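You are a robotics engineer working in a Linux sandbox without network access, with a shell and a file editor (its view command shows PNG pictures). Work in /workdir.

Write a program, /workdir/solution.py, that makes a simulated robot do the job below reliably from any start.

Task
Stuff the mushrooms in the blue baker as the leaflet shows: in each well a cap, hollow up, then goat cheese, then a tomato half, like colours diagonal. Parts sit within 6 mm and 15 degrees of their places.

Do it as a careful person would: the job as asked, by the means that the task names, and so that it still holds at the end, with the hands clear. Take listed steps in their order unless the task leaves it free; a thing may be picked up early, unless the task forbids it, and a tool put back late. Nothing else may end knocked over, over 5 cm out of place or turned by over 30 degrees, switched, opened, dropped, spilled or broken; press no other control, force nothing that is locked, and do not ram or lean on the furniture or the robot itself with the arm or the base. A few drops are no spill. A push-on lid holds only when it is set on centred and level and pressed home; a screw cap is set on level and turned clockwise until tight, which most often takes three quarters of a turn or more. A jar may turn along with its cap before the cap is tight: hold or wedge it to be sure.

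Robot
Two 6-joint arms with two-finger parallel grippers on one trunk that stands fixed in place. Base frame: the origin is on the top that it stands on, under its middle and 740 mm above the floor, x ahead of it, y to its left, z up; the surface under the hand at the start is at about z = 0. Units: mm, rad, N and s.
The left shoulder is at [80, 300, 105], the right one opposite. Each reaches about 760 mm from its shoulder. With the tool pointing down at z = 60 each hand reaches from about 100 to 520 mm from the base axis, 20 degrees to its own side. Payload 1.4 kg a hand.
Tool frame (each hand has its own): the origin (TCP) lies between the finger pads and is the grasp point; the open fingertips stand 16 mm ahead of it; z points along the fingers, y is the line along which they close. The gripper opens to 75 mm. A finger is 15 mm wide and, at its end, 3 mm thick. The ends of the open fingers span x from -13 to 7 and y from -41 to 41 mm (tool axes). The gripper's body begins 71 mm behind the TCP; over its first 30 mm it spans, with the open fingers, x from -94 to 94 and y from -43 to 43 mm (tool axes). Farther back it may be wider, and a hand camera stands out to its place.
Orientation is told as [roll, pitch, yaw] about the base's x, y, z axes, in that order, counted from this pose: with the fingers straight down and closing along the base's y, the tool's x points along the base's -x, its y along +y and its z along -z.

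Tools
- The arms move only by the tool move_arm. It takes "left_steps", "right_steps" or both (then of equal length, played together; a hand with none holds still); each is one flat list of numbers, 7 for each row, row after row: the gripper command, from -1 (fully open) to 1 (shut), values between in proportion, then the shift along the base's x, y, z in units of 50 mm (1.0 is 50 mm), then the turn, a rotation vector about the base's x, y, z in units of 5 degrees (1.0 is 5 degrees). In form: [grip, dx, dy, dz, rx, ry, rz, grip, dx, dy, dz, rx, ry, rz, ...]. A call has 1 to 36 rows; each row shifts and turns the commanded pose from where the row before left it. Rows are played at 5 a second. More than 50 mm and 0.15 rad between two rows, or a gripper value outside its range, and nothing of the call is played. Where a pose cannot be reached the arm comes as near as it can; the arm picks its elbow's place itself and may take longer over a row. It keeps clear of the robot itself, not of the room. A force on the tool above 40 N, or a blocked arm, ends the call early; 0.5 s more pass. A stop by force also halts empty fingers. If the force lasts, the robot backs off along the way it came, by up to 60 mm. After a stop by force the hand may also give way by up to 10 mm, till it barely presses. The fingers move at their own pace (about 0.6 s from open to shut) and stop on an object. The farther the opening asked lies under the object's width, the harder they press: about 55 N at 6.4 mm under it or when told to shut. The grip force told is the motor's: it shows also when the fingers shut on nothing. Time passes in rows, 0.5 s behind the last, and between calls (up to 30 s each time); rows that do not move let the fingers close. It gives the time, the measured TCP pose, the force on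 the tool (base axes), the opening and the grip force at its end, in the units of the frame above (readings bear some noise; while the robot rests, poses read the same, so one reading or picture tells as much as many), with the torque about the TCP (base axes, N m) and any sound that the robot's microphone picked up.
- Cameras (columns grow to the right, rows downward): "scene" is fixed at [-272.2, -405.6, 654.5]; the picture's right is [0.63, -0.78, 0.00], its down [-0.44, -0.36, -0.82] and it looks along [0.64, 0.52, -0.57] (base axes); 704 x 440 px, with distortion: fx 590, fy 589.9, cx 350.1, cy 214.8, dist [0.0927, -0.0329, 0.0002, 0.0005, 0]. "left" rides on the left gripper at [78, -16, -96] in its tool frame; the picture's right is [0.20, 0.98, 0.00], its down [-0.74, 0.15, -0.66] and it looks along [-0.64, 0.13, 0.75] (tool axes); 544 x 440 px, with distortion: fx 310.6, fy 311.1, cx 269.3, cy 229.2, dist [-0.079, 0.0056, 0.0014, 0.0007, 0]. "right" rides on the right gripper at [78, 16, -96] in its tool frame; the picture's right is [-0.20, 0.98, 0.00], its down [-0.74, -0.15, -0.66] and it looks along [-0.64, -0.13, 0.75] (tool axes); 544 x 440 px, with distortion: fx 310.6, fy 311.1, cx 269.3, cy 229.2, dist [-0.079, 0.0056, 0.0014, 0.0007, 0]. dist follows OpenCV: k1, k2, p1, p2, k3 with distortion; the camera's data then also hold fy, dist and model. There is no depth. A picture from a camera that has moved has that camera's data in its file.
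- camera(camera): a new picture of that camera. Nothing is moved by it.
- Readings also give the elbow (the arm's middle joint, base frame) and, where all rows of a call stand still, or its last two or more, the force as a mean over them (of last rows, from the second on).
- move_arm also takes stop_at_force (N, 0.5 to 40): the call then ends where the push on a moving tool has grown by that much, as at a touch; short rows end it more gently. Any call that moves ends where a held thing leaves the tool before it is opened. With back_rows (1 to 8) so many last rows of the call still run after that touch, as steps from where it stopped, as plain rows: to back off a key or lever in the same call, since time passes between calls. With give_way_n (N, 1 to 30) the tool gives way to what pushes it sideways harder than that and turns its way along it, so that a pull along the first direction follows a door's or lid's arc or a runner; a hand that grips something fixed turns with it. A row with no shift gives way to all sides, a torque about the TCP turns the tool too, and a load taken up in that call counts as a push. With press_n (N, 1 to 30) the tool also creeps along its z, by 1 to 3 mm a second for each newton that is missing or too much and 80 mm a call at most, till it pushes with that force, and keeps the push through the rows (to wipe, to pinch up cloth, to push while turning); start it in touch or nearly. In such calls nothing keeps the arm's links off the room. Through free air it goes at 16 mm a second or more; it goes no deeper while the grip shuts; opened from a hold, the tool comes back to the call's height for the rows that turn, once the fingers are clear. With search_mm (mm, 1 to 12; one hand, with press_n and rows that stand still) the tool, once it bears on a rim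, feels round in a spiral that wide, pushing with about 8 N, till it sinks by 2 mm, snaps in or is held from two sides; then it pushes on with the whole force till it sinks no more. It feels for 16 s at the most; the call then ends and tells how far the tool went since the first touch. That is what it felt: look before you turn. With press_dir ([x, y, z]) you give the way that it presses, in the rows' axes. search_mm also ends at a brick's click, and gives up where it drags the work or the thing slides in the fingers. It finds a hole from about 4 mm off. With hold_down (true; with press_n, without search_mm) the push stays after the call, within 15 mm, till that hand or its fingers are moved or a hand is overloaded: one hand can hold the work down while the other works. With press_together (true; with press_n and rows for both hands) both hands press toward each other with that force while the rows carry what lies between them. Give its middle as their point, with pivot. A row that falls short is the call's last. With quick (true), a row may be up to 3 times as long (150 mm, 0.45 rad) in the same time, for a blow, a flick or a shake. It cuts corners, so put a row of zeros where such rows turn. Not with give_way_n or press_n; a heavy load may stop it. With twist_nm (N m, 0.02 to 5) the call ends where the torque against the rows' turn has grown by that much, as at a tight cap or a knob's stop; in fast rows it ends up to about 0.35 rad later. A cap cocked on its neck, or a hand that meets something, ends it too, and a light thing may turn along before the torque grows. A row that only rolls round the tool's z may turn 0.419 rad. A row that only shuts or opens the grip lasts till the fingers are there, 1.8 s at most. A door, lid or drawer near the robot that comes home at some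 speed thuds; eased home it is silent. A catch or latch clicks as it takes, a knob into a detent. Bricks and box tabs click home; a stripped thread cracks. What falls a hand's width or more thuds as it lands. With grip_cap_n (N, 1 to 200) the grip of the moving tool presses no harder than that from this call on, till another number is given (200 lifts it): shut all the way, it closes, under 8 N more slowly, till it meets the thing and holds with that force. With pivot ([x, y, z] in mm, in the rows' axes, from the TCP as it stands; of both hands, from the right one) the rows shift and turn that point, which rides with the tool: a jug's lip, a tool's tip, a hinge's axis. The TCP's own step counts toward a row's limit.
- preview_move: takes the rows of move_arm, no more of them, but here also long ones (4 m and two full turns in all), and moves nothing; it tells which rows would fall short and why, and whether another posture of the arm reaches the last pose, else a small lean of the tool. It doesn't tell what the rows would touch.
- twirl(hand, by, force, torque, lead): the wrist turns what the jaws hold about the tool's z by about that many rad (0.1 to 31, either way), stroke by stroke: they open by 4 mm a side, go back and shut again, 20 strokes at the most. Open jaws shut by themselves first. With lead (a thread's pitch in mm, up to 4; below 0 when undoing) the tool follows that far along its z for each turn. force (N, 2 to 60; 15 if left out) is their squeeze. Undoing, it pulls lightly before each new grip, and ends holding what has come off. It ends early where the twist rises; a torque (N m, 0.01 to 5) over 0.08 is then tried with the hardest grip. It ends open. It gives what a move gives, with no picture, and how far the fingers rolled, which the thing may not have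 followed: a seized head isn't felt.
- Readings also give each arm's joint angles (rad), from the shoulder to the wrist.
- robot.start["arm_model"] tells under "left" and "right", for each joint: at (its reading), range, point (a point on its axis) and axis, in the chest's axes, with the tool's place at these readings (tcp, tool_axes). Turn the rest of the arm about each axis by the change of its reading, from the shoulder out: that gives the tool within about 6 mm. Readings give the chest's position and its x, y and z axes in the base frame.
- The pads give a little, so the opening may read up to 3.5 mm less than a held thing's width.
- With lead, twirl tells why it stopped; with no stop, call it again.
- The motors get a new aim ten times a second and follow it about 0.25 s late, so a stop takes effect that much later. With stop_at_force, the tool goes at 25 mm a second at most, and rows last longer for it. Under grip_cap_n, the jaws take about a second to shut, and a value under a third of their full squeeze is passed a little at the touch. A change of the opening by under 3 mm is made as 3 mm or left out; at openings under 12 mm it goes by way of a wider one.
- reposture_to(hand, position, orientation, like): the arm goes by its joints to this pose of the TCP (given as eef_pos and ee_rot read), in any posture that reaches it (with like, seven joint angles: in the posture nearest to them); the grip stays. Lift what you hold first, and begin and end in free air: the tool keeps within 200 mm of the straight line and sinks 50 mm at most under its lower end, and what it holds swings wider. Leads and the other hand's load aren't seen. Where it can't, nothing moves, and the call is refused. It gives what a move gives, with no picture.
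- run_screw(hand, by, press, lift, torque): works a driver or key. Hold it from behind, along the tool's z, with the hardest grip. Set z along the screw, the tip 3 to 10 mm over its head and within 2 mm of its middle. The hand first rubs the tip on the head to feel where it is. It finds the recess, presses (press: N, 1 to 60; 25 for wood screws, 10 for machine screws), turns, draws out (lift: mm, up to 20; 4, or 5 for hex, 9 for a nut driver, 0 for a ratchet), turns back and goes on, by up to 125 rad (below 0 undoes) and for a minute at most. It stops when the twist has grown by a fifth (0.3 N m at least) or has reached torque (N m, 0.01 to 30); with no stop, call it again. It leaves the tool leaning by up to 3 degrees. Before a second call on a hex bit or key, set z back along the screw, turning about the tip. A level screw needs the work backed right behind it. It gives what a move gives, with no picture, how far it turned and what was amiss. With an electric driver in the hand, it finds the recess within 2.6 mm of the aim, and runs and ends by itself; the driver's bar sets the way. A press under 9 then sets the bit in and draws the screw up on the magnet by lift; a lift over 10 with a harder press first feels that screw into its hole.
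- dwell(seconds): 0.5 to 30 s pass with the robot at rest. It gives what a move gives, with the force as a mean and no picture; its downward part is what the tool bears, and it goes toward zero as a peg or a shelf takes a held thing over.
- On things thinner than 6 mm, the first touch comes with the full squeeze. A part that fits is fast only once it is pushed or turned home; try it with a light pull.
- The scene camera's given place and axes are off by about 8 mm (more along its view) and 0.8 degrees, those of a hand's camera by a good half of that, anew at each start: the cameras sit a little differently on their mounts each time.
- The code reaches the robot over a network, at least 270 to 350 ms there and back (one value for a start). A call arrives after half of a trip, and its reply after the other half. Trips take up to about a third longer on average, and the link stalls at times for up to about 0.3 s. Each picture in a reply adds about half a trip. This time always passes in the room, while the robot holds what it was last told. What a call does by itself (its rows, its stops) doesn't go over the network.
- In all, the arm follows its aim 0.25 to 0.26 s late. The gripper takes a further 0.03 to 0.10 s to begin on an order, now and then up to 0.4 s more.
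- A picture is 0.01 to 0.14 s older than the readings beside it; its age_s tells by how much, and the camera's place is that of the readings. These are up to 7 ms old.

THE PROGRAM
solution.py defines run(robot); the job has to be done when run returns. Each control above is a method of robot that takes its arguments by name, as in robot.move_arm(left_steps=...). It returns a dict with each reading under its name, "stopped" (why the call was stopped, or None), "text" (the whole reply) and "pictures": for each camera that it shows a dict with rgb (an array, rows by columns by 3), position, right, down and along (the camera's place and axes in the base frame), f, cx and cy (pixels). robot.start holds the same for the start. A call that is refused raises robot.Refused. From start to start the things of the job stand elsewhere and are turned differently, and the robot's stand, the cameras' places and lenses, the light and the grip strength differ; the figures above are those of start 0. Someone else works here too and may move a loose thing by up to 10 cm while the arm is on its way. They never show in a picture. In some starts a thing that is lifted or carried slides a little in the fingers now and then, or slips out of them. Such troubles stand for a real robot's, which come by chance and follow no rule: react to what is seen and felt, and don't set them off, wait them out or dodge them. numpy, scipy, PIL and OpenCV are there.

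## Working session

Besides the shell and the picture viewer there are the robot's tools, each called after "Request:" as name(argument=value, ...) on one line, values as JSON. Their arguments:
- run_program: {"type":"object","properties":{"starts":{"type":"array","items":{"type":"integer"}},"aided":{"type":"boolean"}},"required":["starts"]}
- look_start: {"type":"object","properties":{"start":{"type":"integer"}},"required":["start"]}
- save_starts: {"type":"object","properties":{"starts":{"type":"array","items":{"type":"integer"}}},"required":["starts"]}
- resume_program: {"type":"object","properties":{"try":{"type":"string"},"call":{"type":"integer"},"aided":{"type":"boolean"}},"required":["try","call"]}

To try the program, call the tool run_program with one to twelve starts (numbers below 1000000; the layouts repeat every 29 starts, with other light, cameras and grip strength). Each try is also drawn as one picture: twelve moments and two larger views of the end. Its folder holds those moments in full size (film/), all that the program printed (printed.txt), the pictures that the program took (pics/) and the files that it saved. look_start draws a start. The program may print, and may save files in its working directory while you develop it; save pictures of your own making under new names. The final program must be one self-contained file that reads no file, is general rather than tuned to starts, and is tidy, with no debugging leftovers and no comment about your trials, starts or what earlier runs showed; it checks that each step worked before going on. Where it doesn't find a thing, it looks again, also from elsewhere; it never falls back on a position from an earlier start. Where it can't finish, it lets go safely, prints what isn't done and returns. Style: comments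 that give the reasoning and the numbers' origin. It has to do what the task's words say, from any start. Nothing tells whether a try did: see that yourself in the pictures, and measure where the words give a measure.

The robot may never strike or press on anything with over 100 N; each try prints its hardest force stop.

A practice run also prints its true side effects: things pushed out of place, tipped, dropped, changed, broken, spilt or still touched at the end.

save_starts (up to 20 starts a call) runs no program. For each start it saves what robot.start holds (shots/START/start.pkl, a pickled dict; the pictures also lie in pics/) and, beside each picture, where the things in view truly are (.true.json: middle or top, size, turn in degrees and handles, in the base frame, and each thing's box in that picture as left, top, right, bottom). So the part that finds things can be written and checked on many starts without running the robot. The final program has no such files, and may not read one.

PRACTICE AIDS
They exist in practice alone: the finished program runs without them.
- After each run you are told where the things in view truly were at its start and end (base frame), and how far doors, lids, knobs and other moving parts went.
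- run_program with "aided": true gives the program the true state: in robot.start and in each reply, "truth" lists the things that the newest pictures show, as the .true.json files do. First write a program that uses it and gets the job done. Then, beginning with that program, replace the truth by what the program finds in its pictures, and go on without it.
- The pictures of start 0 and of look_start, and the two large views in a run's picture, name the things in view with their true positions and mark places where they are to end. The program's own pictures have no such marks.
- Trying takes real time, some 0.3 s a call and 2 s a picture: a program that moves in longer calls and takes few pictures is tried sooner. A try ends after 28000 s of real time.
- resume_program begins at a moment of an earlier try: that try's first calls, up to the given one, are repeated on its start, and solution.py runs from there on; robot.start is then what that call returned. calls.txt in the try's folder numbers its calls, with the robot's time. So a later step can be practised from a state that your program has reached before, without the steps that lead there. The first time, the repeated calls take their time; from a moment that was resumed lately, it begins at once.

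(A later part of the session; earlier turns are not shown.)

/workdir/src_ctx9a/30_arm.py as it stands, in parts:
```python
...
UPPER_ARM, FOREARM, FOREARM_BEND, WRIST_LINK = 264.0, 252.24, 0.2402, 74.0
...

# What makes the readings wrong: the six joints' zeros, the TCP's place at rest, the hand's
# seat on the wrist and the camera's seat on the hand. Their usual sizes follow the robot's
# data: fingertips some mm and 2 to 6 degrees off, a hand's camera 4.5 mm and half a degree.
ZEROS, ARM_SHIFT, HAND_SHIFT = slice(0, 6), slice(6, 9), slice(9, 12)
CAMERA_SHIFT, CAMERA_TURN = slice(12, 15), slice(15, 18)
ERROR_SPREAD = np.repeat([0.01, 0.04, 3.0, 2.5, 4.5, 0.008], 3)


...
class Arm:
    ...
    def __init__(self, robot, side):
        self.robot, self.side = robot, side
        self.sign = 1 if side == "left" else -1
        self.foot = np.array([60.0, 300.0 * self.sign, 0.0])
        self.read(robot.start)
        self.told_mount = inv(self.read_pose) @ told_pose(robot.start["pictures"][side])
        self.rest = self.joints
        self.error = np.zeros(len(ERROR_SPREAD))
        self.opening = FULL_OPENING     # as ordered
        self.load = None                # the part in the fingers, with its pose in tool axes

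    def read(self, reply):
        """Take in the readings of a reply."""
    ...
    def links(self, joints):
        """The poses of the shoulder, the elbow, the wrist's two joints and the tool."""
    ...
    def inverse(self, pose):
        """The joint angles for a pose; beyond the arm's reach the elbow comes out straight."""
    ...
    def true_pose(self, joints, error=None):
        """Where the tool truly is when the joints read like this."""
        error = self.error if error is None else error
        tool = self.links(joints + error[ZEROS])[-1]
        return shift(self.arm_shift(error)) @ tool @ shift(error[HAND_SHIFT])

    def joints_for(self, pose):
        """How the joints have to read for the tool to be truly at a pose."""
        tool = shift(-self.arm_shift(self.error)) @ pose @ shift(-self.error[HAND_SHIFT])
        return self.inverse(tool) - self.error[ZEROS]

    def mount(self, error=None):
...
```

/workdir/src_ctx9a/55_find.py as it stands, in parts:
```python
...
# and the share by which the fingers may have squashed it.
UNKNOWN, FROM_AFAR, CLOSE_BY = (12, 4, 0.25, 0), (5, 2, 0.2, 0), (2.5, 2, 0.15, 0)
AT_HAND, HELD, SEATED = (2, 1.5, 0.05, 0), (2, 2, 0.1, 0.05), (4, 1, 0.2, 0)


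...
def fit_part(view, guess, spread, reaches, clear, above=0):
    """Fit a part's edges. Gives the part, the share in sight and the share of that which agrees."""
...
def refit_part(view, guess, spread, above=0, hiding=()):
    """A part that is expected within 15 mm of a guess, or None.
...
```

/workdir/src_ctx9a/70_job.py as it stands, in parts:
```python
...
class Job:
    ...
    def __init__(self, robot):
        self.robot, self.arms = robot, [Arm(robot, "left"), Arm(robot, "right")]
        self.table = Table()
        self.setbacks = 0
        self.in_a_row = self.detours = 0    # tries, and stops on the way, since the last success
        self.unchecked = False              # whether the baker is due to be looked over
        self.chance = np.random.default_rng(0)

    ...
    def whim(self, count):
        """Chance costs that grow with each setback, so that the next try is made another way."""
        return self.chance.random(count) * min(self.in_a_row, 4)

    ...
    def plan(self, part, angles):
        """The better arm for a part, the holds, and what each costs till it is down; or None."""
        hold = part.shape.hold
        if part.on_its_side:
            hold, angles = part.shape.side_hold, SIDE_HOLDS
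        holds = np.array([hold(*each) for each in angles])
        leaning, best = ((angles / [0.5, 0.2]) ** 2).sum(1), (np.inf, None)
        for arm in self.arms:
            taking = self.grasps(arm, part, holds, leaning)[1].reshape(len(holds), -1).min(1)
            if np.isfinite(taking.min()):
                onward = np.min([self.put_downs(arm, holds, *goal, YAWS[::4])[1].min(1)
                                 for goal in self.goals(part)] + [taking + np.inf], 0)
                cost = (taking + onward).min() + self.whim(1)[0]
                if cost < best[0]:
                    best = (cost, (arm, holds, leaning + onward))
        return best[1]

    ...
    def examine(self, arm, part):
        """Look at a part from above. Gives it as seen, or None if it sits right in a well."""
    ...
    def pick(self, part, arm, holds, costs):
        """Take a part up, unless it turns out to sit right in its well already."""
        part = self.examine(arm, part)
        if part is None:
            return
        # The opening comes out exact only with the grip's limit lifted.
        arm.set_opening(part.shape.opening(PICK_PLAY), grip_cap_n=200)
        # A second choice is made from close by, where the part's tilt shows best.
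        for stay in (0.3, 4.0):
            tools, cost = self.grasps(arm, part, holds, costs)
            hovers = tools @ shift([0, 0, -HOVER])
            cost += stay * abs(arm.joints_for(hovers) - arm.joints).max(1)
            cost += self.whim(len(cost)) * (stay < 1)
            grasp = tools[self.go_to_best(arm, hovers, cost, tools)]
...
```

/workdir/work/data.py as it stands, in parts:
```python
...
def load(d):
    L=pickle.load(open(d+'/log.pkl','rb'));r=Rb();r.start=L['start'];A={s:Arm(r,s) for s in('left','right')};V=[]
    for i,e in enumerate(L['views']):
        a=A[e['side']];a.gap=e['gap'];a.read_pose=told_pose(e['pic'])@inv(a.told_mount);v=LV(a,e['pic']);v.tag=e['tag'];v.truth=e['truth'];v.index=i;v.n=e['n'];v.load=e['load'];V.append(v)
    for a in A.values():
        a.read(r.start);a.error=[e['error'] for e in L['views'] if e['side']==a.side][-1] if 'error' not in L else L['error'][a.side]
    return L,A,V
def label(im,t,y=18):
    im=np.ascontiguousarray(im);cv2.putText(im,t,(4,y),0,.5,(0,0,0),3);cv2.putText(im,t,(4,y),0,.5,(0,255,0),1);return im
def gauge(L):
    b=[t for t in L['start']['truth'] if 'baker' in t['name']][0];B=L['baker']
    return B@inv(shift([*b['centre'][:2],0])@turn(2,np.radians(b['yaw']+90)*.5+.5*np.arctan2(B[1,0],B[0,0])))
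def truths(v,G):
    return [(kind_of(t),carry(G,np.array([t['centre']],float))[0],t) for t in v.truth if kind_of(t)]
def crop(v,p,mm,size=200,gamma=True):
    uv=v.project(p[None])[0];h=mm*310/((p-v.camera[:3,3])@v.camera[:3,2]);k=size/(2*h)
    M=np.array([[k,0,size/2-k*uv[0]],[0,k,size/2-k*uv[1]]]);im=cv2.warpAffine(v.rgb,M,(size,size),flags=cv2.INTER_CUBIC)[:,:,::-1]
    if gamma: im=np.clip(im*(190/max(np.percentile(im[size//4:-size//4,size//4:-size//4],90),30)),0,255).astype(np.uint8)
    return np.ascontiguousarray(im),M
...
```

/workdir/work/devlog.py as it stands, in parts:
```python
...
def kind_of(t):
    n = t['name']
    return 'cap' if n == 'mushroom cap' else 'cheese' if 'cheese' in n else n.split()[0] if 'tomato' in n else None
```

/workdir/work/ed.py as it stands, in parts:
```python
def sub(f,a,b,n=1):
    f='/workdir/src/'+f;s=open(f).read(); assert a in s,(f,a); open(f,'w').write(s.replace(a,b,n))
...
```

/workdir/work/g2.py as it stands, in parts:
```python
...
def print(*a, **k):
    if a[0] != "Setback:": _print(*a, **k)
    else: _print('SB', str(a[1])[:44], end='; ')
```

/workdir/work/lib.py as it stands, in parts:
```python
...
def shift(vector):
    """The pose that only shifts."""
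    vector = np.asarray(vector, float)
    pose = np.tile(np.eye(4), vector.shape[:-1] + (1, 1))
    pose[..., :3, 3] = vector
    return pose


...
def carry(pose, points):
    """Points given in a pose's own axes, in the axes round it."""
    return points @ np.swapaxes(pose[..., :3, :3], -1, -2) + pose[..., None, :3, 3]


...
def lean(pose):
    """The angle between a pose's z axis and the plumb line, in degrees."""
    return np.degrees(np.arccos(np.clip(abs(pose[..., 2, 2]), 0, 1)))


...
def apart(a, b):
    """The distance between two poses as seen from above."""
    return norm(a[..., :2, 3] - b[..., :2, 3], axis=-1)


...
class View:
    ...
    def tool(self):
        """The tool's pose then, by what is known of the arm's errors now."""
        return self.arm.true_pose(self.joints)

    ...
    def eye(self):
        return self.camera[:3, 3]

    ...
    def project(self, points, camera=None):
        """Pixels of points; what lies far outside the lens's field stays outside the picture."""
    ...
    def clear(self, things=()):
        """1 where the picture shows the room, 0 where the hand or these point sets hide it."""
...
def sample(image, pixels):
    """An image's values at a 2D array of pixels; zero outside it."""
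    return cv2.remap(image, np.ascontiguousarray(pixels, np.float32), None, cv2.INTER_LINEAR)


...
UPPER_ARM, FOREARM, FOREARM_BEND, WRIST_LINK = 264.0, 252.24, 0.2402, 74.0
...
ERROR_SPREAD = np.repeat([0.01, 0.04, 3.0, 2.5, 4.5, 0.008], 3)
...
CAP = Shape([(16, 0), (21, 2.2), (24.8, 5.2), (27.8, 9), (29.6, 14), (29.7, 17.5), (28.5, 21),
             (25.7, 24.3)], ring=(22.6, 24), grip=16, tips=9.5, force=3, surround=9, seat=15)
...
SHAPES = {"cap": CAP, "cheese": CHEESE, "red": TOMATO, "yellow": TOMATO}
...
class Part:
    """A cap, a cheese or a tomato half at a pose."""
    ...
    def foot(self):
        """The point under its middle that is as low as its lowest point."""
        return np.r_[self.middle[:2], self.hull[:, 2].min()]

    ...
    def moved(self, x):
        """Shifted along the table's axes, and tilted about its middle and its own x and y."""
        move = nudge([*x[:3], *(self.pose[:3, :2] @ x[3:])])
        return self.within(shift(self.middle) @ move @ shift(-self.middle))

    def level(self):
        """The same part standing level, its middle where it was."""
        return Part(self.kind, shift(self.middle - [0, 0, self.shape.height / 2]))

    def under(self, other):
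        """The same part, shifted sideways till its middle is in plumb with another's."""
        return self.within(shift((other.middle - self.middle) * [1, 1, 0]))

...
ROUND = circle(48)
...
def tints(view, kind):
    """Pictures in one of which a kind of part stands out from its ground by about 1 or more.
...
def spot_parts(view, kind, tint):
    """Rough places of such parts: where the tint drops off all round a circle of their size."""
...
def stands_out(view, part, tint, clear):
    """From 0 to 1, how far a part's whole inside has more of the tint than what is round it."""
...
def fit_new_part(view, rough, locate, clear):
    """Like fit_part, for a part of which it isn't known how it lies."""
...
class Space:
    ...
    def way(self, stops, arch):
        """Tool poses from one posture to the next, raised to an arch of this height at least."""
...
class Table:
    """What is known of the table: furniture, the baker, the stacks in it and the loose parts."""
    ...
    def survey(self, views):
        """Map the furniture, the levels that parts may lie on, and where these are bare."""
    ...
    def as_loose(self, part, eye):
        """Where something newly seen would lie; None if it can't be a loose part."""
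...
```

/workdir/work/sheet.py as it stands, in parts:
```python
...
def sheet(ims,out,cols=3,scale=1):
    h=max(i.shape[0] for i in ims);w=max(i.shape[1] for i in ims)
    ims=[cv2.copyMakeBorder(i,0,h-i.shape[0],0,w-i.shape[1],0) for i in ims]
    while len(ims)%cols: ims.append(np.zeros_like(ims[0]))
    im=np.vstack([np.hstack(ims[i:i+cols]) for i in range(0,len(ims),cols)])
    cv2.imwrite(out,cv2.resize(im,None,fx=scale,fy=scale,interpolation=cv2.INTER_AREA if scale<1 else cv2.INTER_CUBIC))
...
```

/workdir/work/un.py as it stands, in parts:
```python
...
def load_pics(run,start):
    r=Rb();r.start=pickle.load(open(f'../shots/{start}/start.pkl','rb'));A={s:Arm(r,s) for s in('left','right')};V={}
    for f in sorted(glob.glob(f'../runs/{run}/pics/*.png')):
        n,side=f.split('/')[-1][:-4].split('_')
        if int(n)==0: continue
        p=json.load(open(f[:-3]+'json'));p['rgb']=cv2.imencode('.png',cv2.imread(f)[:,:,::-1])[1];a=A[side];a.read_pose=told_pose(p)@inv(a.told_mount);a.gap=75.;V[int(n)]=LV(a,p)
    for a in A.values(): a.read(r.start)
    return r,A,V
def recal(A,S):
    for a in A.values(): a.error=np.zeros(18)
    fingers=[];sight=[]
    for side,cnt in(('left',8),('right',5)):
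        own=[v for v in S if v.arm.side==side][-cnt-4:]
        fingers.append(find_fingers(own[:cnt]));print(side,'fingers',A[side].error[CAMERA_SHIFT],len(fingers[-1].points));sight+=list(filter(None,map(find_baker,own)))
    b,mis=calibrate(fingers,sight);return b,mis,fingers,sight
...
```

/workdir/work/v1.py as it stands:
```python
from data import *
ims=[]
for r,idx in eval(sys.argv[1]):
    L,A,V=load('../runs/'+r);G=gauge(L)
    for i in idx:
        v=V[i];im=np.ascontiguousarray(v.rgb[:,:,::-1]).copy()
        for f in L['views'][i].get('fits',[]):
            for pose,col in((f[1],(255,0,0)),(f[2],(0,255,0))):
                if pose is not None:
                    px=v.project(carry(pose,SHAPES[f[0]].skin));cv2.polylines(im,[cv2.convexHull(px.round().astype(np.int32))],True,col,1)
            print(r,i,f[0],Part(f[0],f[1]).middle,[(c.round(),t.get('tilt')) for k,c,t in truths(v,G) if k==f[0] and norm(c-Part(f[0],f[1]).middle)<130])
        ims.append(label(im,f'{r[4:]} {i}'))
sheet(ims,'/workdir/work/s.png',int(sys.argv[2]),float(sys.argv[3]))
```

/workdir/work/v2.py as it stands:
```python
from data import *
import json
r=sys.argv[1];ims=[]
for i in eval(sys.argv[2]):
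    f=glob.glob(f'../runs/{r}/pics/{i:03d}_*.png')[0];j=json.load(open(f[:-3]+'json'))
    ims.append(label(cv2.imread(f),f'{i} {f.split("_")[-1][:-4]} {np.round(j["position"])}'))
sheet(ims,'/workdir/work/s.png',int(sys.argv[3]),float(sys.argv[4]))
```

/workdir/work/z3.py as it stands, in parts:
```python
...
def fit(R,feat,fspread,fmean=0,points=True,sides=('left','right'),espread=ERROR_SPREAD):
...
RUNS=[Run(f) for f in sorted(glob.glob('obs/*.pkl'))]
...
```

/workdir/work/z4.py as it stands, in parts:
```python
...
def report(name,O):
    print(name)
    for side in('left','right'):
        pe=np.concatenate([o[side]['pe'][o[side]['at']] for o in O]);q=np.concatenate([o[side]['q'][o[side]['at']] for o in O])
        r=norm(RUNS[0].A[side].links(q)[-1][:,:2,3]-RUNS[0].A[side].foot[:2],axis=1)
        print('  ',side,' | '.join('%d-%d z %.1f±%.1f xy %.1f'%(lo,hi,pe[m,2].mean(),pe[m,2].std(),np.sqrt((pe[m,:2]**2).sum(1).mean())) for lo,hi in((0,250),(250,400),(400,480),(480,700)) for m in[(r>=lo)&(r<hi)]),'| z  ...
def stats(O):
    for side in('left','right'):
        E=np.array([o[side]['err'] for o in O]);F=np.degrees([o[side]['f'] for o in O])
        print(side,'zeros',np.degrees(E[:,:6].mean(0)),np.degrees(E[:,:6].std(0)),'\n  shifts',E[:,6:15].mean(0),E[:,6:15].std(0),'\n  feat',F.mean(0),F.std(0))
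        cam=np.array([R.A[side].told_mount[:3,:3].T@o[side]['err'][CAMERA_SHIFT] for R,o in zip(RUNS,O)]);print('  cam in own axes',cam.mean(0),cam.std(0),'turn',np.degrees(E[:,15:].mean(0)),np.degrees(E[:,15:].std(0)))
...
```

```bash
cd /workdir/work; export OMP_NUM_THREADS=1 OPENBLAS_NUM_THREADS=1
cat > z6.py <<'EOF'
from z4 import *
def simple(P,c):
    q=P['q'];reach=264*np.sin(q[:,1])+252*np.sin(q[:,1]+q[:,2]-FOREARM_BEND);out=np.zeros(q.shape)
    out[:,1]=c[0]*(reach-reach[-1])/1000;out[:,3]=c[1]*np.sin(q[:,1:4].sum(1))*np.cos(q[:,4])
    return out
d=np.radians
tight=np.r_[d([.35,.35,.5,2.3,2.3,2.3]),[1.5]*3,[1.5]*3,[4.5]*3,[.006]*3]
V={'a':(simple,[1e-6]*2,[.04,0.],ERROR_SPREAD),'b':(simple,[1e-6]*2,[.04,.015],ERROR_SPREAD),'c':(simple,[1e-6]*2,[.04,.015],tight),'d':(simple,[1e-6]*2,[.03,.0],tight),
'e':(simple,[1e-6]*2,[.0,.0],tight),'f':(simple,[1e-6]*2,[.03,.015],tight)}
if sys.argv[1]=='all':
    O=[fit(R,simple,[.05,.05]) for R in RUNS];report('all',O);stats(O)
else:
  for k in sys.argv[1]:
    f,sp,m,es=V[k];report(k,[fit(R,f,sp,np.array(m),points=False,espread=es) for R in RUNS])
EOF
(python3 z6.py abc > /tmp/a.txt &) ; python3 z6.py all; python3 z6.py def;cat /tmp/a.txt
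```

```text
all
   left 0-250 z 0.2±1.0 xy 0.8 | 250-400 z 0.6±1.7 xy 0.9 | 400-480 z 0.6±1.8 xy 1.0 | 480-700 z 0.1±1.7 xy 1.3 | z rms 1.63 max 5.8 xy rms 0.94 max 2.2 px 0.56
   right 0-250 z -1.2±0.8 xy 0.9 | 250-400 z -1.5±1.5 xy 1.1 | 400-480 z -2.2±1.1 xy 0.9 | 480-700 z -4.0±1.7 xy 3.1 | z rms 2.36 max 6.5 xy rms 1.29 max 6.2 px 0.60
left zeros [-0.05 -0.27  0.51  0.73  0.09  0.02] [0.27 0.21 0.4  2.48 1.21 1.97] 
  shifts [-0.17  0.04 -0.11 -0.98 -0.38 -1.97  1.4  -0.36  0.2 ] [0.55 0.66 1.13 0.64 0.58 0.84 4.94 2.31 4.55] 
  feat [2.45 0.87] [0.75 0.27]
  cam in own axes [-0.07 -1.22 -0.8 ] [1.99 2.48 6.35] turn [-0.07  0.15  0.06] [0.29 0.27 0.25]
right zeros [-0.02  0.19  0.15  1.28 -0.06  0.67] [0.25 0.31 0.49 2.03 1.06 1.96] 
  shifts [ 0.18 -0.03 -0.42 -1.47  0.39 -1.06  0.77  0.24 -0.19] [0.55 0.66 1.49 1.14 0.82 2.15 4.4  2.59 4.21] 
  feat [0.79 0.72] [1.01 0.83]
  cam in own axes [ 0.08 -0.48 -0.67] [2.68 2.81 5.36] turn [-0.09  0.12  0.11] [0.3  0.24 0.21]
d
   left 0-250 z 0.7±1.3 xy 2.4 | 250-400 z 1.5±1.9 xy 2.6 | 400-480 z 1.9±2.3 xy 2.5 | 480-700 z 1.4±2.4 xy 2.1 | z rms 2.39 max 7.9 xy rms 2.44 max 6.8 px 0.51
   right 0-250 z -2.4±1.0 xy 3.7 | 250-400 z -1.9±1.7 xy 3.0 | 400-480 z -2.7±1.5 xy 2.8 | 480-700 z -4.2±1.9 xy 3.7 | z rms 2.95 max 6.9 xy rms 3.17 max 6.2 px 0.58
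e
   left 0-250 z 0.9±1.3 xy 2.3 | 250-400 z 1.8±2.0 xy 2.4 | 400-480 z 2.9±2.1 xy 2.3 | 480-700 z 3.4±2.2 xy 2.3 | z rms 2.86 max 8.5 xy rms 2.34 max 6.8 px 0.54
   right 0-250 z -2.4±1.1 xy 4.0 | 250-400 z -2.2±1.7 xy 3.0 | 400-480 z -2.6±1.5 xy 2.5 | 480-700 z -3.7±1.8 xy 3.9 | z rms 2.93 max 6.1 xy rms 3.18 max 5.8 px 0.57
f
   left 0-250 z 0.4±1.2 xy 2.0 | 250-400 z 1.2±2.0 xy 2.0 | 400-480 z 1.7±2.3 xy 2.2 | 480-700 z 1.3±2.4 xy 2.2 | z rms 2.25 max 7.8 xy rms 2.04 max 5.3 px 0.50
   right 0-250 z -2.4±0.9 xy 2.4 | 250-400 z -2.0±1.7 xy 2.6 | 400-480 z -2.7±1.4 xy 2.4 | 480-700 z -4.7±2.1 xy 3.8 | z rms 3.04 max 8.2 xy rms 2.60 max 5.0 px 0.58
a
   left 0-250 z 0.6±1.4 xy 2.6 | 250-400 z 1.5±2.0 xy 2.9 | 400-480 z 1.8±2.3 xy 2.6 | 480-700 z 1.1±2.6 xy 2.1 | z rms 2.41 max 7.9 xy rms 2.63 max 7.2 px 0.51
   right 0-250 z -3.3±1.1 xy 3.7 | 250-400 z -2.1±1.8 xy 3.2 | 400-480 z -2.6±1.5 xy 3.2 | 480-700 z -4.1±2.0 xy 4.1 | z rms 3.17 max 7.0 xy rms 3.39 max 7.8 px 0.57
b
   left 0-250 z 0.2±1.3 xy 2.1 | 250-400 z 1.2±2.0 xy 2.1 | 400-480 z 1.6±2.4 xy 2.3 | 480-700 z 0.9±2.5 xy 2.2 | z rms 2.26 max 7.7 xy rms 2.18 max 5.8 px 0.48
   right 0-250 z -3.1±1.0 xy 2.4 | 250-400 z -2.2±1.7 xy 2.8 | 400-480 z -2.7±1.4 xy 2.7 | 480-700 z -4.7±2.4 xy 3.9 | z rms 3.23 max 8.9 xy rms 2.77 max 6.6 px 0.58
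c
   left 0-250 z 0.3±1.2 xy 2.0 | 250-400 z 1.1±2.0 xy 2.0 | 400-480 z 1.4±2.3 xy 2.2 | 480-700 z 0.6±2.5 xy 2.2 | z rms 2.18 max 7.6 xy rms 2.10 max 5.6 px 0.48
   right 0-250 z -2.4±0.9 xy 2.4 | 250-400 z -1.9±1.7 xy 2.6 | 400-480 z -2.8±1.4 xy 2.4 | 480-700 z -4.9±2.2 xy 3.7 | z rms 3.06 max 8.5 xy rms 2.62 max 5.2 px 0.60
```

```bash
cd /workdir/work; export OMP_NUM_THREADS=1 OPENBLAS_NUM_THREADS=1; python3 v1.py "[('031_start108',[106,107,108,109,116,117,118,120,121,122,25,27])]" 4 0.7; grep -A12 "RECOVER 493" ../runs/031_start108/notes.txt | cut -c1-120
```

```text
031_start108 106 cheese [ 109.7 -134.9   13.4] [(array([ 110., -130.,   10.]), 0)]
031_start108 107 cheese [ 110.  -133.8   13.2] [(array([ 110., -130.,   10.]), 0)]
031_start108 108 cheese [ 112.8 -130.3   10. ] [(array([ 110., -130.,   10.]), 0)]
031_start108 109 cheese [ 114.  -126.9   10. ] [(array([ 110., -130.,   10.]), 0)]
031_start108 116 cheese [ 111.5 -131.4   10.4] [(array([ 110., -130.,   10.]), 0)]
031_start108 117 cheese [ 112.4 -133.5   10. ] [(array([ 110., -130.,   10.]), 0)]
031_start108 118 cheese [ 112.2 -126.7   10. ] [(array([ 110., -130.,   10.]), 0)]
031_start108 120 cheese [ 114.6 -134.8   15.5] [(array([ 110., -130.,   10.]), 0)]
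031_start108 121 cheese [ 112.3 -131.2   10. ] [(array([ 110., -130.,   10.]), 0)]
031_start108 122 cheese [ 112.  -127.5   10. ] [(array([ 110., -130.,   10.]), 0)]
031_start108 25 cap [275.9 217.3  57.4] [(array([274., 217.,  57.]), 1)]
031_start108 27 cap [280.2 216.9  58.3] [(array([279., 218.,  58.]), 2)]
RECOVER 493 the goat cheese wasn't seen where it lay
  fit v119 cap [ 0.6 -1.6  0.1] lean 1 z 4.9 gap 75.0
ACCEPT 497 True well 0 [ 0.6 -1.6  6. ]
  fit v119 cheese [-0.4  3.3 -0.2] lean 1 z 20.7 gap 75.0
  fit v119 cap [ 0.2 -0.3 -0.1] lean 2 z 5.6 gap 75.0
ACCEPT 497 True well 1 [-0.4  3.3 21. ]
  fit v119 cheese [-0.6  0.1 -0.2] lean 1 z 20.0 gap 75.0
  fit v119 cap [-0.1  0.2  0.2] lean 2 z 5.0 gap 75.0
ACCEPT 497 True well 2 [-0.6  0.1 21. ]
  fit v119 cheese [ 1.7 -1.1 -0.1] lean 2 z 20.4 gap 75.0
  fit v119 cap [-0.4 -0.3  0.3] lean 4 z 5.2 gap 75.0
ACCEPT 497 True well 3 [ 1.7 -1.1 21. ]
PICK 497 left cheese [ 112.2 -126.7   11.7] lean 0 holds 17
```

View /workdir/work/s.png

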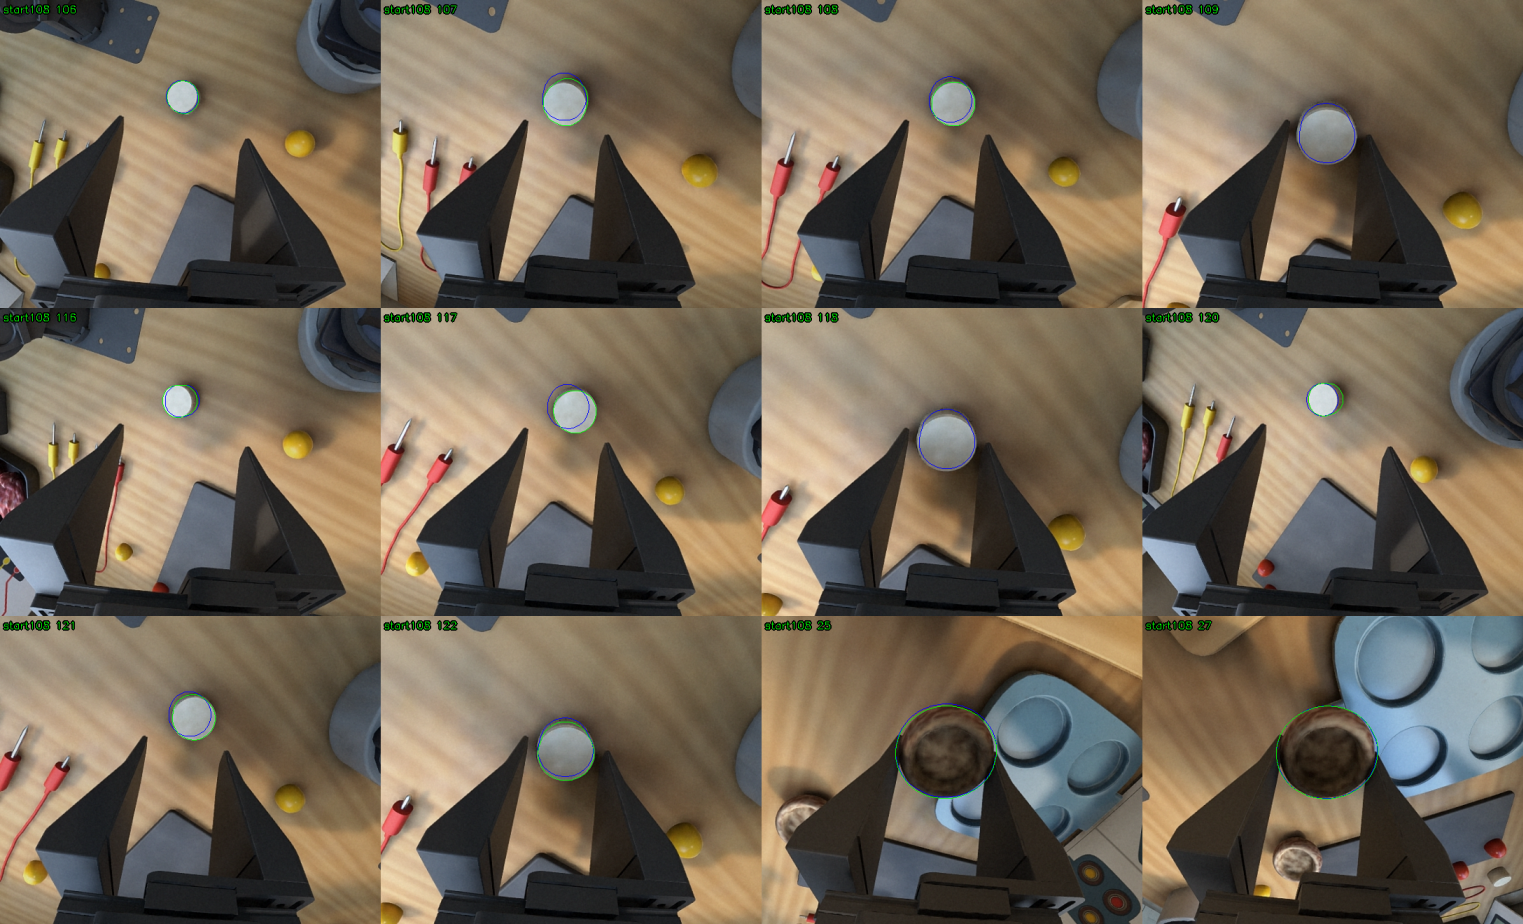

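```bash
cd /workdir/work; export OMP_NUM_THREADS=1 OPENBLAS_NUM_THREADS=1
cat > e_tmp.py <<'EOF'
from ed import *
sub('30_arm.py','''# What makes the readings wrong: the six joints' zeros, the TCP's place at rest, the hand's
# seat on the wrist and the camera's seat on the hand. Their usual sizes follow the robot's
# data: fingertips some mm and 2 to 6 degrees off, a hand's camera 4.5 mm and half a degree.
''','''# What makes the readings wrong: the six joints' zeros, the TCP's place at rest, the hand's
# seat on the wrist and the camera's seat on the hand. Their usual sizes follow the robot's
# data: fingertips some mm and 2 to 6 degrees off, a hand's camera 4.5 mm and half a degree.
''')
sub('30_arm.py','''ERROR_SPREAD = np.repeat([0.01, 0.04, 3.0, 2.5, 4.5, 0.008], 3)
''','''ERROR_SPREAD = np.repeat([0.007, 0.04, 1.5, 1.5, 4.5, 0.006], 3)
# The arm also sags under its own weight, as pictures of known places show: the shoulder by
# so many rad for each mm that the wrist stands out, and the wrist by so many with the hand level.
SHOULDER_SAG, WRIST_SAG = 4e-5, 0.015


def sag(joints):
    """What gravity adds to the joints' readings, beyond what it does at rest (365 mm out)."""
    _, lift, bend, pitch, swing, _ = np.moveaxis(joints, -1, 0)
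    out = UPPER_ARM * np.sin(lift) + FOREARM * np.sin(lift + bend - FOREARM_BEND)
    added = np.zeros(np.shape(joints))
    added[..., 1] = SHOULDER_SAG * (out - 365)
    added[..., 3] = WRIST_SAG * np.sin(lift + bend + pitch) * np.cos(swing)
    return added
''')
sub('30_arm.py','tool = self.links(joints + error[ZEROS])[-1]','tool = self.links(joints + error[ZEROS] + sag(joints))[-1]')
sub('30_arm.py','''        return self.inverse(tool) - self.error[ZEROS]
''','''        joints = self.inverse(tool) - self.error[ZEROS]
        return joints - sag(joints)
''')
sub('30_arm.py','''        self.load = None                # the part in the fingers, with its pose in tool axes
''','''        self.load = None                # the part in the fingers, with its pose in tool axes
        self.tries = 0                  # how often it went for a part since one was last placed
''')
sub('55_find.py','''UNKNOWN, FROM_AFAR, CLOSE_BY = (12, 4, 0.25, 0), (5, 2, 0.2, 0), (2.5, 2, 0.15, 0)
AT_HAND, HELD, SEATED = (2, 1.5, 0.05, 0), (2, 2, 0.1, 0.05), (4, 1, 0.2, 0)
''','''UNKNOWN, FROM_AFAR, CLOSE_BY = (12, 4, 0.25, 0), (5, 2, 0.2, 0), (3, 3, 0.15, 0)
AT_HAND, HELD, SEATED = (2.5, 3, 0.05, 0), (2, 2, 0.1, 0.05), (4, 1, 0.2, 0)
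''')
EOF
python3 e_tmp.py; python3 build.py
cat > z7.py <<'EOF'
"""recalibrate with the present lib, then refit hover and at-hand views with several priors"""
import un,io,contextlib
from un import *
out=[]
runs=sorted(glob.glob('../runs/02[2349]*/log.pkl')+glob.glob('../runs/031*/log.pkl'))[int(sys.argv[1])::2]
PR={'old':((2.5,2,.15,0),(2,1.5,.05,0)),'3':((3,3,.15,0),(2.5,3,.05,0)),'4':((3,4,.15,0),(2.5,4.5,.05,0))}
for d in runs:
    d=d[:-8];L,A,V=load(d);S=[v for v in V if v.tag=='survey'][-21:]
    with contextlib.redirect_stdout(io.StringIO()): L['baker']=recal(A,S)[0]
    G=gauge(L)
    for v in V:
        if v.tag!='pick' or not v.truth: continue
        T=truths(v,G)
        if not T: continue
        k,c,t=min(T,key=lambda t:norm(t[1]-v.tool[:3,3]));dist=norm(c-v.tool[:3,3])
        if dist>75 or t.get('tilt',0)>3: continue
        at=dist<32;g=Part(k,shift(c-[0,0,SHAPES[k].height/2]));p,sh,ag=fit_part(v,g,(8,8,.02,0),(20,14,10,7,5,3,2),v.clear())
        if ag<.6: continue
        e=dict(run=d[8:],side=v.arm.side,kind=k,at=at,free=p.middle-c,i=v.index,r=norm(v.tool[:2,3]-v.arm.foot[:2]))
        g=g.under(p).moved([1,-1,0,0,0])
        for name,pr in PR.items():
            q=refit_part(v,g,pr[int(at)]);e[name]=None if q is None else q.middle-p.middle
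        out.append(e)
pickle.dump(out,open(f'z7_{sys.argv[1]}.pkl','wb'))
EOF
(python3 z7.py 0 &); time python3 z7.py 1; sleep 15; python3 - <<'EOF'
import pickle,numpy as np
o=sum((pickle.load(open(f'/workdir/work/z7_{i}.pkl','rb')) for i in(0,1)),[])
for at in(False,True):
  for side in('left','right'):
    s=[x for x in o if x['at']==at and x['side']==side];f=np.array([x['free'] for x in s]);print('at hand' if at else 'hover',side,len(s),'free z %.1f±%.1f max %.1f'%(f[:,2].mean(),f[:,2].std(),abs(f[:,2]).max()))
    for n in('old','3','4'):
        e=np.array([x[n] for x in s if x[n] is not None]);print('    ',n,'fail',sum(x[n] is None for x in s),'z left rms %.2f max %.1f'%(np.sqrt((e[:,2]**2).mean()),abs(e[:,2]).max()),'xy %.2f'%np.sqrt((e[:,:2]**2).sum(1).mean()))
EOF
```

```text
hover left 344 free z 0.8±2.2 max 6.6
     old fail 0 z left rms 1.51 max 5.3 xy 0.69
     3 fail 0 z left rms 1.10 max 3.8 xy 0.55
     4 fail 0 z left rms 0.83 max 4.0 xy 0.47
hover right 88 free z -3.5±2.2 max 8.6
     old fail 0 z left rms 2.64 max 6.5 xy 0.75
     3 fail 0 z left rms 1.89 max 5.3 xy 0.52
     4 fail 0 z left rms 1.33 max 4.3 xy 0.45
at hand left 327 free z 1.0±2.0 max 7.6
     old fail 0 z left rms 1.24 max 4.8 xy 0.54
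     3 fail 0 z left rms 0.60 max 3.8 xy 0.30
     4 fail 0 z left rms 0.32 max 1.7 xy 0.18
at hand right 80 free z -2.8±2.0 max 8.1
     old fail 0 z left rms 2.00 max 4.9 xy 0.71
     3 fail 0 z left rms 0.83 max 2.2 xy 0.34
     4 fail 0 z left rms 0.45 max 1.4 xy 0.22
real	1m48.913s
user	1m44.470s
sys	0m2.873s
```

```bash
cd /workdir/work; export OMP_NUM_THREADS=1 OPENBLAS_NUM_THREADS=1
cat > e_tmp.py <<'EOF'
from ed import *
sub('30_arm.py','''        self.tries = 0                  # how often it went for a part since one was last placed
''','')
sub('70_job.py','''        self.setbacks = 0
        self.in_a_row = self.detours = 0    # tries, and stops on the way, since the last success
''','''        self.setbacks = 0
        self.in_a_row = self.detours = 0    # tries, and stops on the way, since the last success
        self.tried = []                     # the arms that went for a part since then
''')
sub('70_job.py','''                cost = (taking + onward).min() + self.whim(1)[0]
''','''                # After three tries in vain, even a detour by the other hand is the better way.
                cost = (taking + onward).min() + 3 * self.tried.count(arm) + self.whim(1)[0]
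''')
sub('70_job.py','''        part = self.examine(arm, part)
        if part is None:
            return
''','''        self.tried.append(arm)
        part = self.examine(arm, part)
        if part is None:
            return
''')
sub('70_job.py','''            self.in_a_row = self.detours = 0
        else:''','''            self.in_a_row, self.detours, self.tried = 0, 0, []
        else:''')
EOF
python3 e_tmp.py; python3 build.py; grep -n dwell ../runs/030_start109/calls.txt; python3 - <<'EOF'
import glob,json,numpy as np
for f in sorted(glob.glob('/workdir/runs/030_start109/pics/*.json'))[24:80]:
    j=json.load(open(f));p=np.array(j['position']);a=np.array(j['along']);print(f.split('/')[-1][:5],p.round().astype(int).tolist(),end='; ')
EOF
```

```text
61:61 130.0 s dwell
059_l [82, 180, 190]; 066_l [144, 228, 179]; 069_l [151, 239, 136]; 082_l [279, 166, 251]; 084_l [183, 250, 191]; 089_l [154, 249, 176]; 092_l [158, 255, 129]; 098_l [282, 280, 176]; 103_l [284, 283, 152]; 109_l [283, 282, 141]; 116_l [291, 287, 198]; 120_l [125, 339, 188]; 126_l [146, 260, 182]; 130_l [136, 248, 138]; 137_l [347, 90, 185]; 140_l [350, 86, 164]; 144_l [349, 85, 152]; 151_l [311, 91, 205]; 154_l [342, 442, 242]; 158_l [321, 541, 189]; 162_l [312, 550, 138]; 168_l [352, 264, 180]; 175_l [350, 266, 160]; 179_l [350, 267, 148]; 186_l [340, 284, 200]; 188_l [401, 169, 300]; 190_l [229, 199, 306]; 192_l [405, 310, 301]; 195_l [157, 409, 274]; 197_l [452, 75, 304]; 199_l [300, 70, 302]; 201_l [361, 389, 341]; 204_l [253, 385, 291]; 206_l [134, 62, 305]; 209_r [390, -110, 304]; 212_r [226, -132, 306]; 215_l [175, 370, 266]; 219_r [-34, -167, 286]; 222_l [321, 534, 327]; 224_l [183, 513, 328]; 228_r [391, -245, 305]; 230_r [185, -200, 304]; 233_l [50, 491, 328]; 237_l [335, 149, 255]; 239_l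 [162, 175, 286]; 241_l [446, 229, 302]; 243_l [354, 244, 319]; 247_l [516, 352, 178]; 251_l [513, 326, 142]; 258_l [108, -62, 196]; 260_l [86, -66, 205]; 266_l [92, -62, 177]; 272_l [90, -62, 165]; 278_l [112, 39, 244]; 283_l [83, -3, 181]; 286_l [78, 4, 131]; 
```

```bash
cd /workdir/work; export OMP_NUM_THREADS=1 OPENBLAS_NUM_THREADS=1; python3 v2.py 030_start109 "[59,66,69,82,84,186,188,192,201,237,241,247]" 4 0.7
```

```text
(no output)
```

View /workdir/work/s.png

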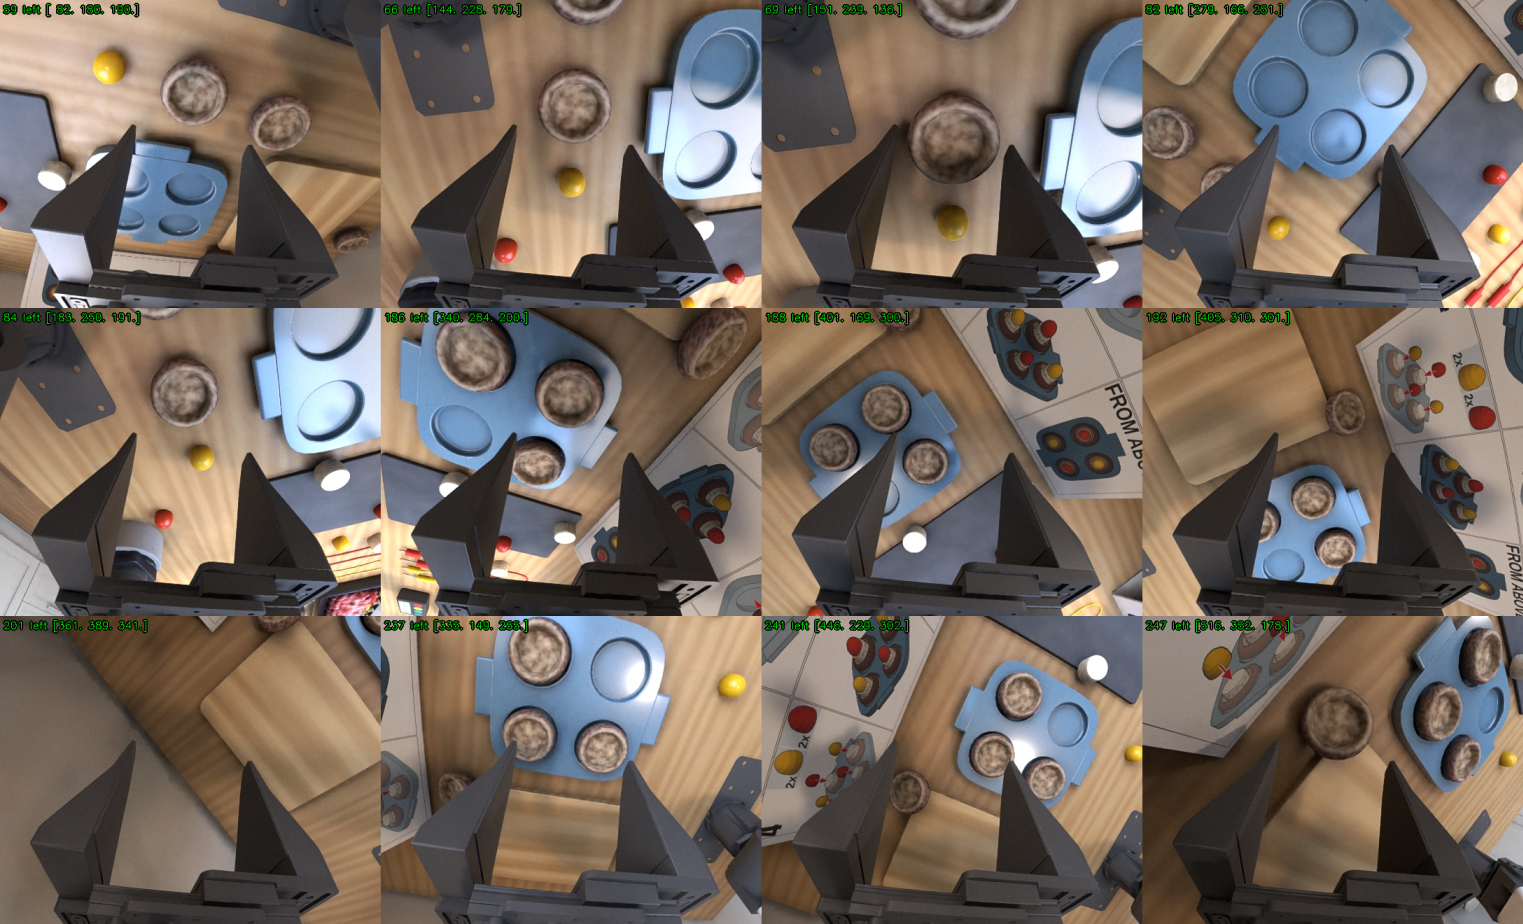

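```bash
cd /workdir/work; export OMP_NUM_THREADS=1 OPENBLAS_NUM_THREADS=1
cat > z8.py <<'EOF'
from un import *
r,A,V=load_pics('030_start109',109);S=list(V.values())[:21]
b,mis,F,sight=recal(A,S);print(b[:3,3],mis)
T=Table();T.baker=b;T.survey(S);ims=[]
c=np.array([453,313,18.])
for n,v in V.items():
    if n>247 or 58<n<186: continue
    uv=v.project(c[None])[0]
    if not(10<uv[0]<534 and 10<uv[1]<320) or v.clear()[int(uv[1]),int(uv[0])]==0: continue
    tint=tints(v,'cap');sp=[s for s in spot_parts(v,'cap',tint) if norm(s.middle-c)<30];clear=v.clear()
    print(n,'dist %.0f'%norm(v.eye-c),'spots',len(sp),end=' ')
    im,M=crop(v,c,55,260)
    for s in sp or [Part('cap',shift(c-[0,0,12]))]:
        rough=T.as_loose(s,v.eye)
        if rough is None: print('dropped',end=' ');continue
        p,sh,ag=fit_new_part(v,rough,T.as_loose,clear);print('rough %.2f shown %.2f agree %.2f out %.2f lean %.0f'%(stands_out(v,rough,tint,clear),sh,ag,stands_out(v,p,tint,clear),lean(p.pose)),p.middle,end=' ')
        px=v.project(carry(p.pose,CAP.skin));cv2.polylines(im,[cv2.convexHull((np.c_[px,np.ones(len(px))]@M.T).round().astype(np.int32))],True,(0,255,0),1)
    print();ims.append(label(im,str(n)))
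sheet(ims,'s.png',5,1)
EOF
python3 z8.py
```

```text
left fingers [ 5.4 -2.8 -5. ] 70
right fingers [2.4 3.4 0. ] 69
[329.6 181.1   0. ] [0.8 0.3 0.3 0.3 0.4 0.5 0.6 0.6 0.4 0.4]
3 dist 343 spots 1 rough 0.46 shown 1.00 agree 0.84 out 0.10 lean 32 [452.4 316.   17.3] 
10 dist 363 spots 1 rough 0.66 shown 1.00 agree 0.47 out 0.45 lean 16 [452.6 314.4  24.7] 
49 dist 335 spots 1 rough 0.71 shown 0.74 agree 0.41 out 0.56 lean 14 [467.4 315.   11.5] 
51 dist 337 spots 1 rough 0.97 shown 1.00 agree 0.68 out 0.73 lean 26 [459.7 312.9  17.7] 
55 dist 362 spots 1 rough 0.69 shown 1.00 agree 0.43 out 0.50 lean 22 [463.2 324.8  17.3] 
186 dist 224 spots 1 rough 0.50 shown 1.00 agree 0.32 out 0.29 lean 37 [459.4 316.1  17. ] 
192 dist 292 spots 1 rough 0.36 shown 1.00 agree 0.86 out 0.31 lean 32 [451.3 315.9  19.8] 
195 dist 406 spots 1 rough 0.98 shown 1.00 agree 0.61 out 0.79 lean 27 [439.1 321.5  27.1] 
237 dist 309 spots 0 rough 0.68 shown 0.51 agree 0.86 out 0.41 lean 30 [450.8 312.6  17.3] 
239 dist 416 spots 0 rough 0.82 shown 0.76 agree 0.64 out 0.50 lean 29 [451.9 314.7  19.5] 
241 dist 298 spots 1 rough 0.73 shown 0.76 agree 0.92 out 0.70 lean 31 [451.6 313.5  19.9] 
243 dist 323 spots 1 rough 0.56 shown 1.00 agree 0.92 out 0.53 lean 32 [450.4 314.6  18.4] 
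247 dist 184 spots 1 rough 0.35 shown 1.00 agree 0.62 out 0.28 lean 27 [448.1 312.7  14.1] 
```

View /workdir/work/s.png

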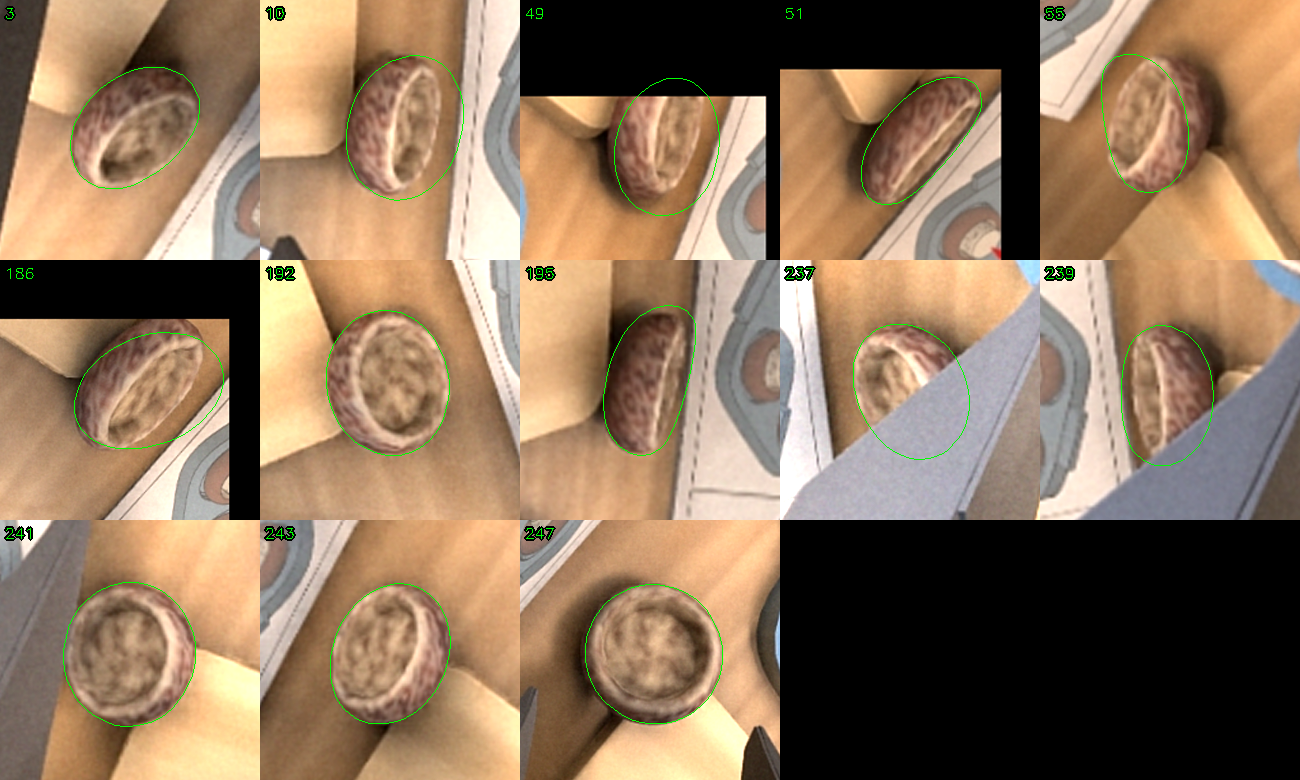

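```bash
cd /workdir/work; export OMP_NUM_THREADS=1 OPENBLAS_NUM_THREADS=1
cat > z9.py <<'EOF'
import io,contextlib
from un import *
def so(view,part,tint,clear,fr,pc):
    rim=view.project(carry(part.pose,ROUND*CAP.radius+[0,0,CAP.grip]))
    rings=rim.mean(0)+np.array([*fr,1.35])[:,None,None]*(rim-rim.mean(0))
    values,seen=np.atleast_3d(sample(cv2.blur(tint,(3,3)),rings)),sample(clear,rings)>0
    if not(seen[:-1].any() and seen[-1].any()): return 0
    drops=np.percentile(values[:-1][seen[:-1]],pc,axis=0)-values[-1][seen[-1]]
    return np.clip(drops.max(1),0,1).mean()
VAR=[((.2,.4,.6,.8),40),((.6,.7,.8,.9),40),((.75,.8,.85,.9),40),((.45,.6,.75,.9),40),((.45,.6,.75,.9),50),((.8,.9),30)]
out=[]
runs=sorted(glob.glob('../runs/02[2349]*/log.pkl')+glob.glob('../runs/031*/log.pkl'))[int(sys.argv[1])::2]
for d in runs:
    d=d[:-8];L,A,V=load(d);S=[v for v in V if v.tag=='survey'][-21:]
    with contextlib.redirect_stdout(io.StringIO()): L['baker']=recal(A,S)[0]
    if '031_start108' in d: G=np.eye(4)
    else: G=gauge(L)
    T=Table();T.baker=L['baker'];T.survey(S)
    caps=[carry(G,np.array([t['centre']],float))[0] for t in L['start']['truth'] if kind_of(t)=='cap']
    for v in S+[v for v in V if v.tag=='examine'][:8]:
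        tint=tints(v,'cap');clear=v.clear();now=[c for k,c,t in truths(v,G) if k=='cap'] if v.truth else []
        for s in spot_parts(v,'cap',tint):
            rough=T.as_loose(s,v.eye)
            if rough is None: continue
            p,sh,ag=fit_new_part(v,rough,T.as_loose,clear)
            if sh<=.7 or ag<.55: continue
            miss=min([norm(c-p.middle) for c in now+(caps if v.tag=='survey' else [])]+[999])
            out.append(dict(run=d[8:],i=v.index,tag=v.tag,miss=miss,ag=ag,rough=[so(v,rough,tint,clear,*x) for x in VAR],so=[so(v,p,tint,clear,*x) for x in VAR],pose=p.pose,inb=apart(p.pose,T.baker)<80))
pickle.dump(out,open(f'z9_{sys.argv[1]}.pkl','wb'))
EOF
(python3 z9.py 0 &); time python3 z9.py 1; sleep 30; ls z9_*
```

```text
z9_0.pkl
z9_1.pkl
real	5m24.281s
user	5m9.836s
sys	0m5.260s
```

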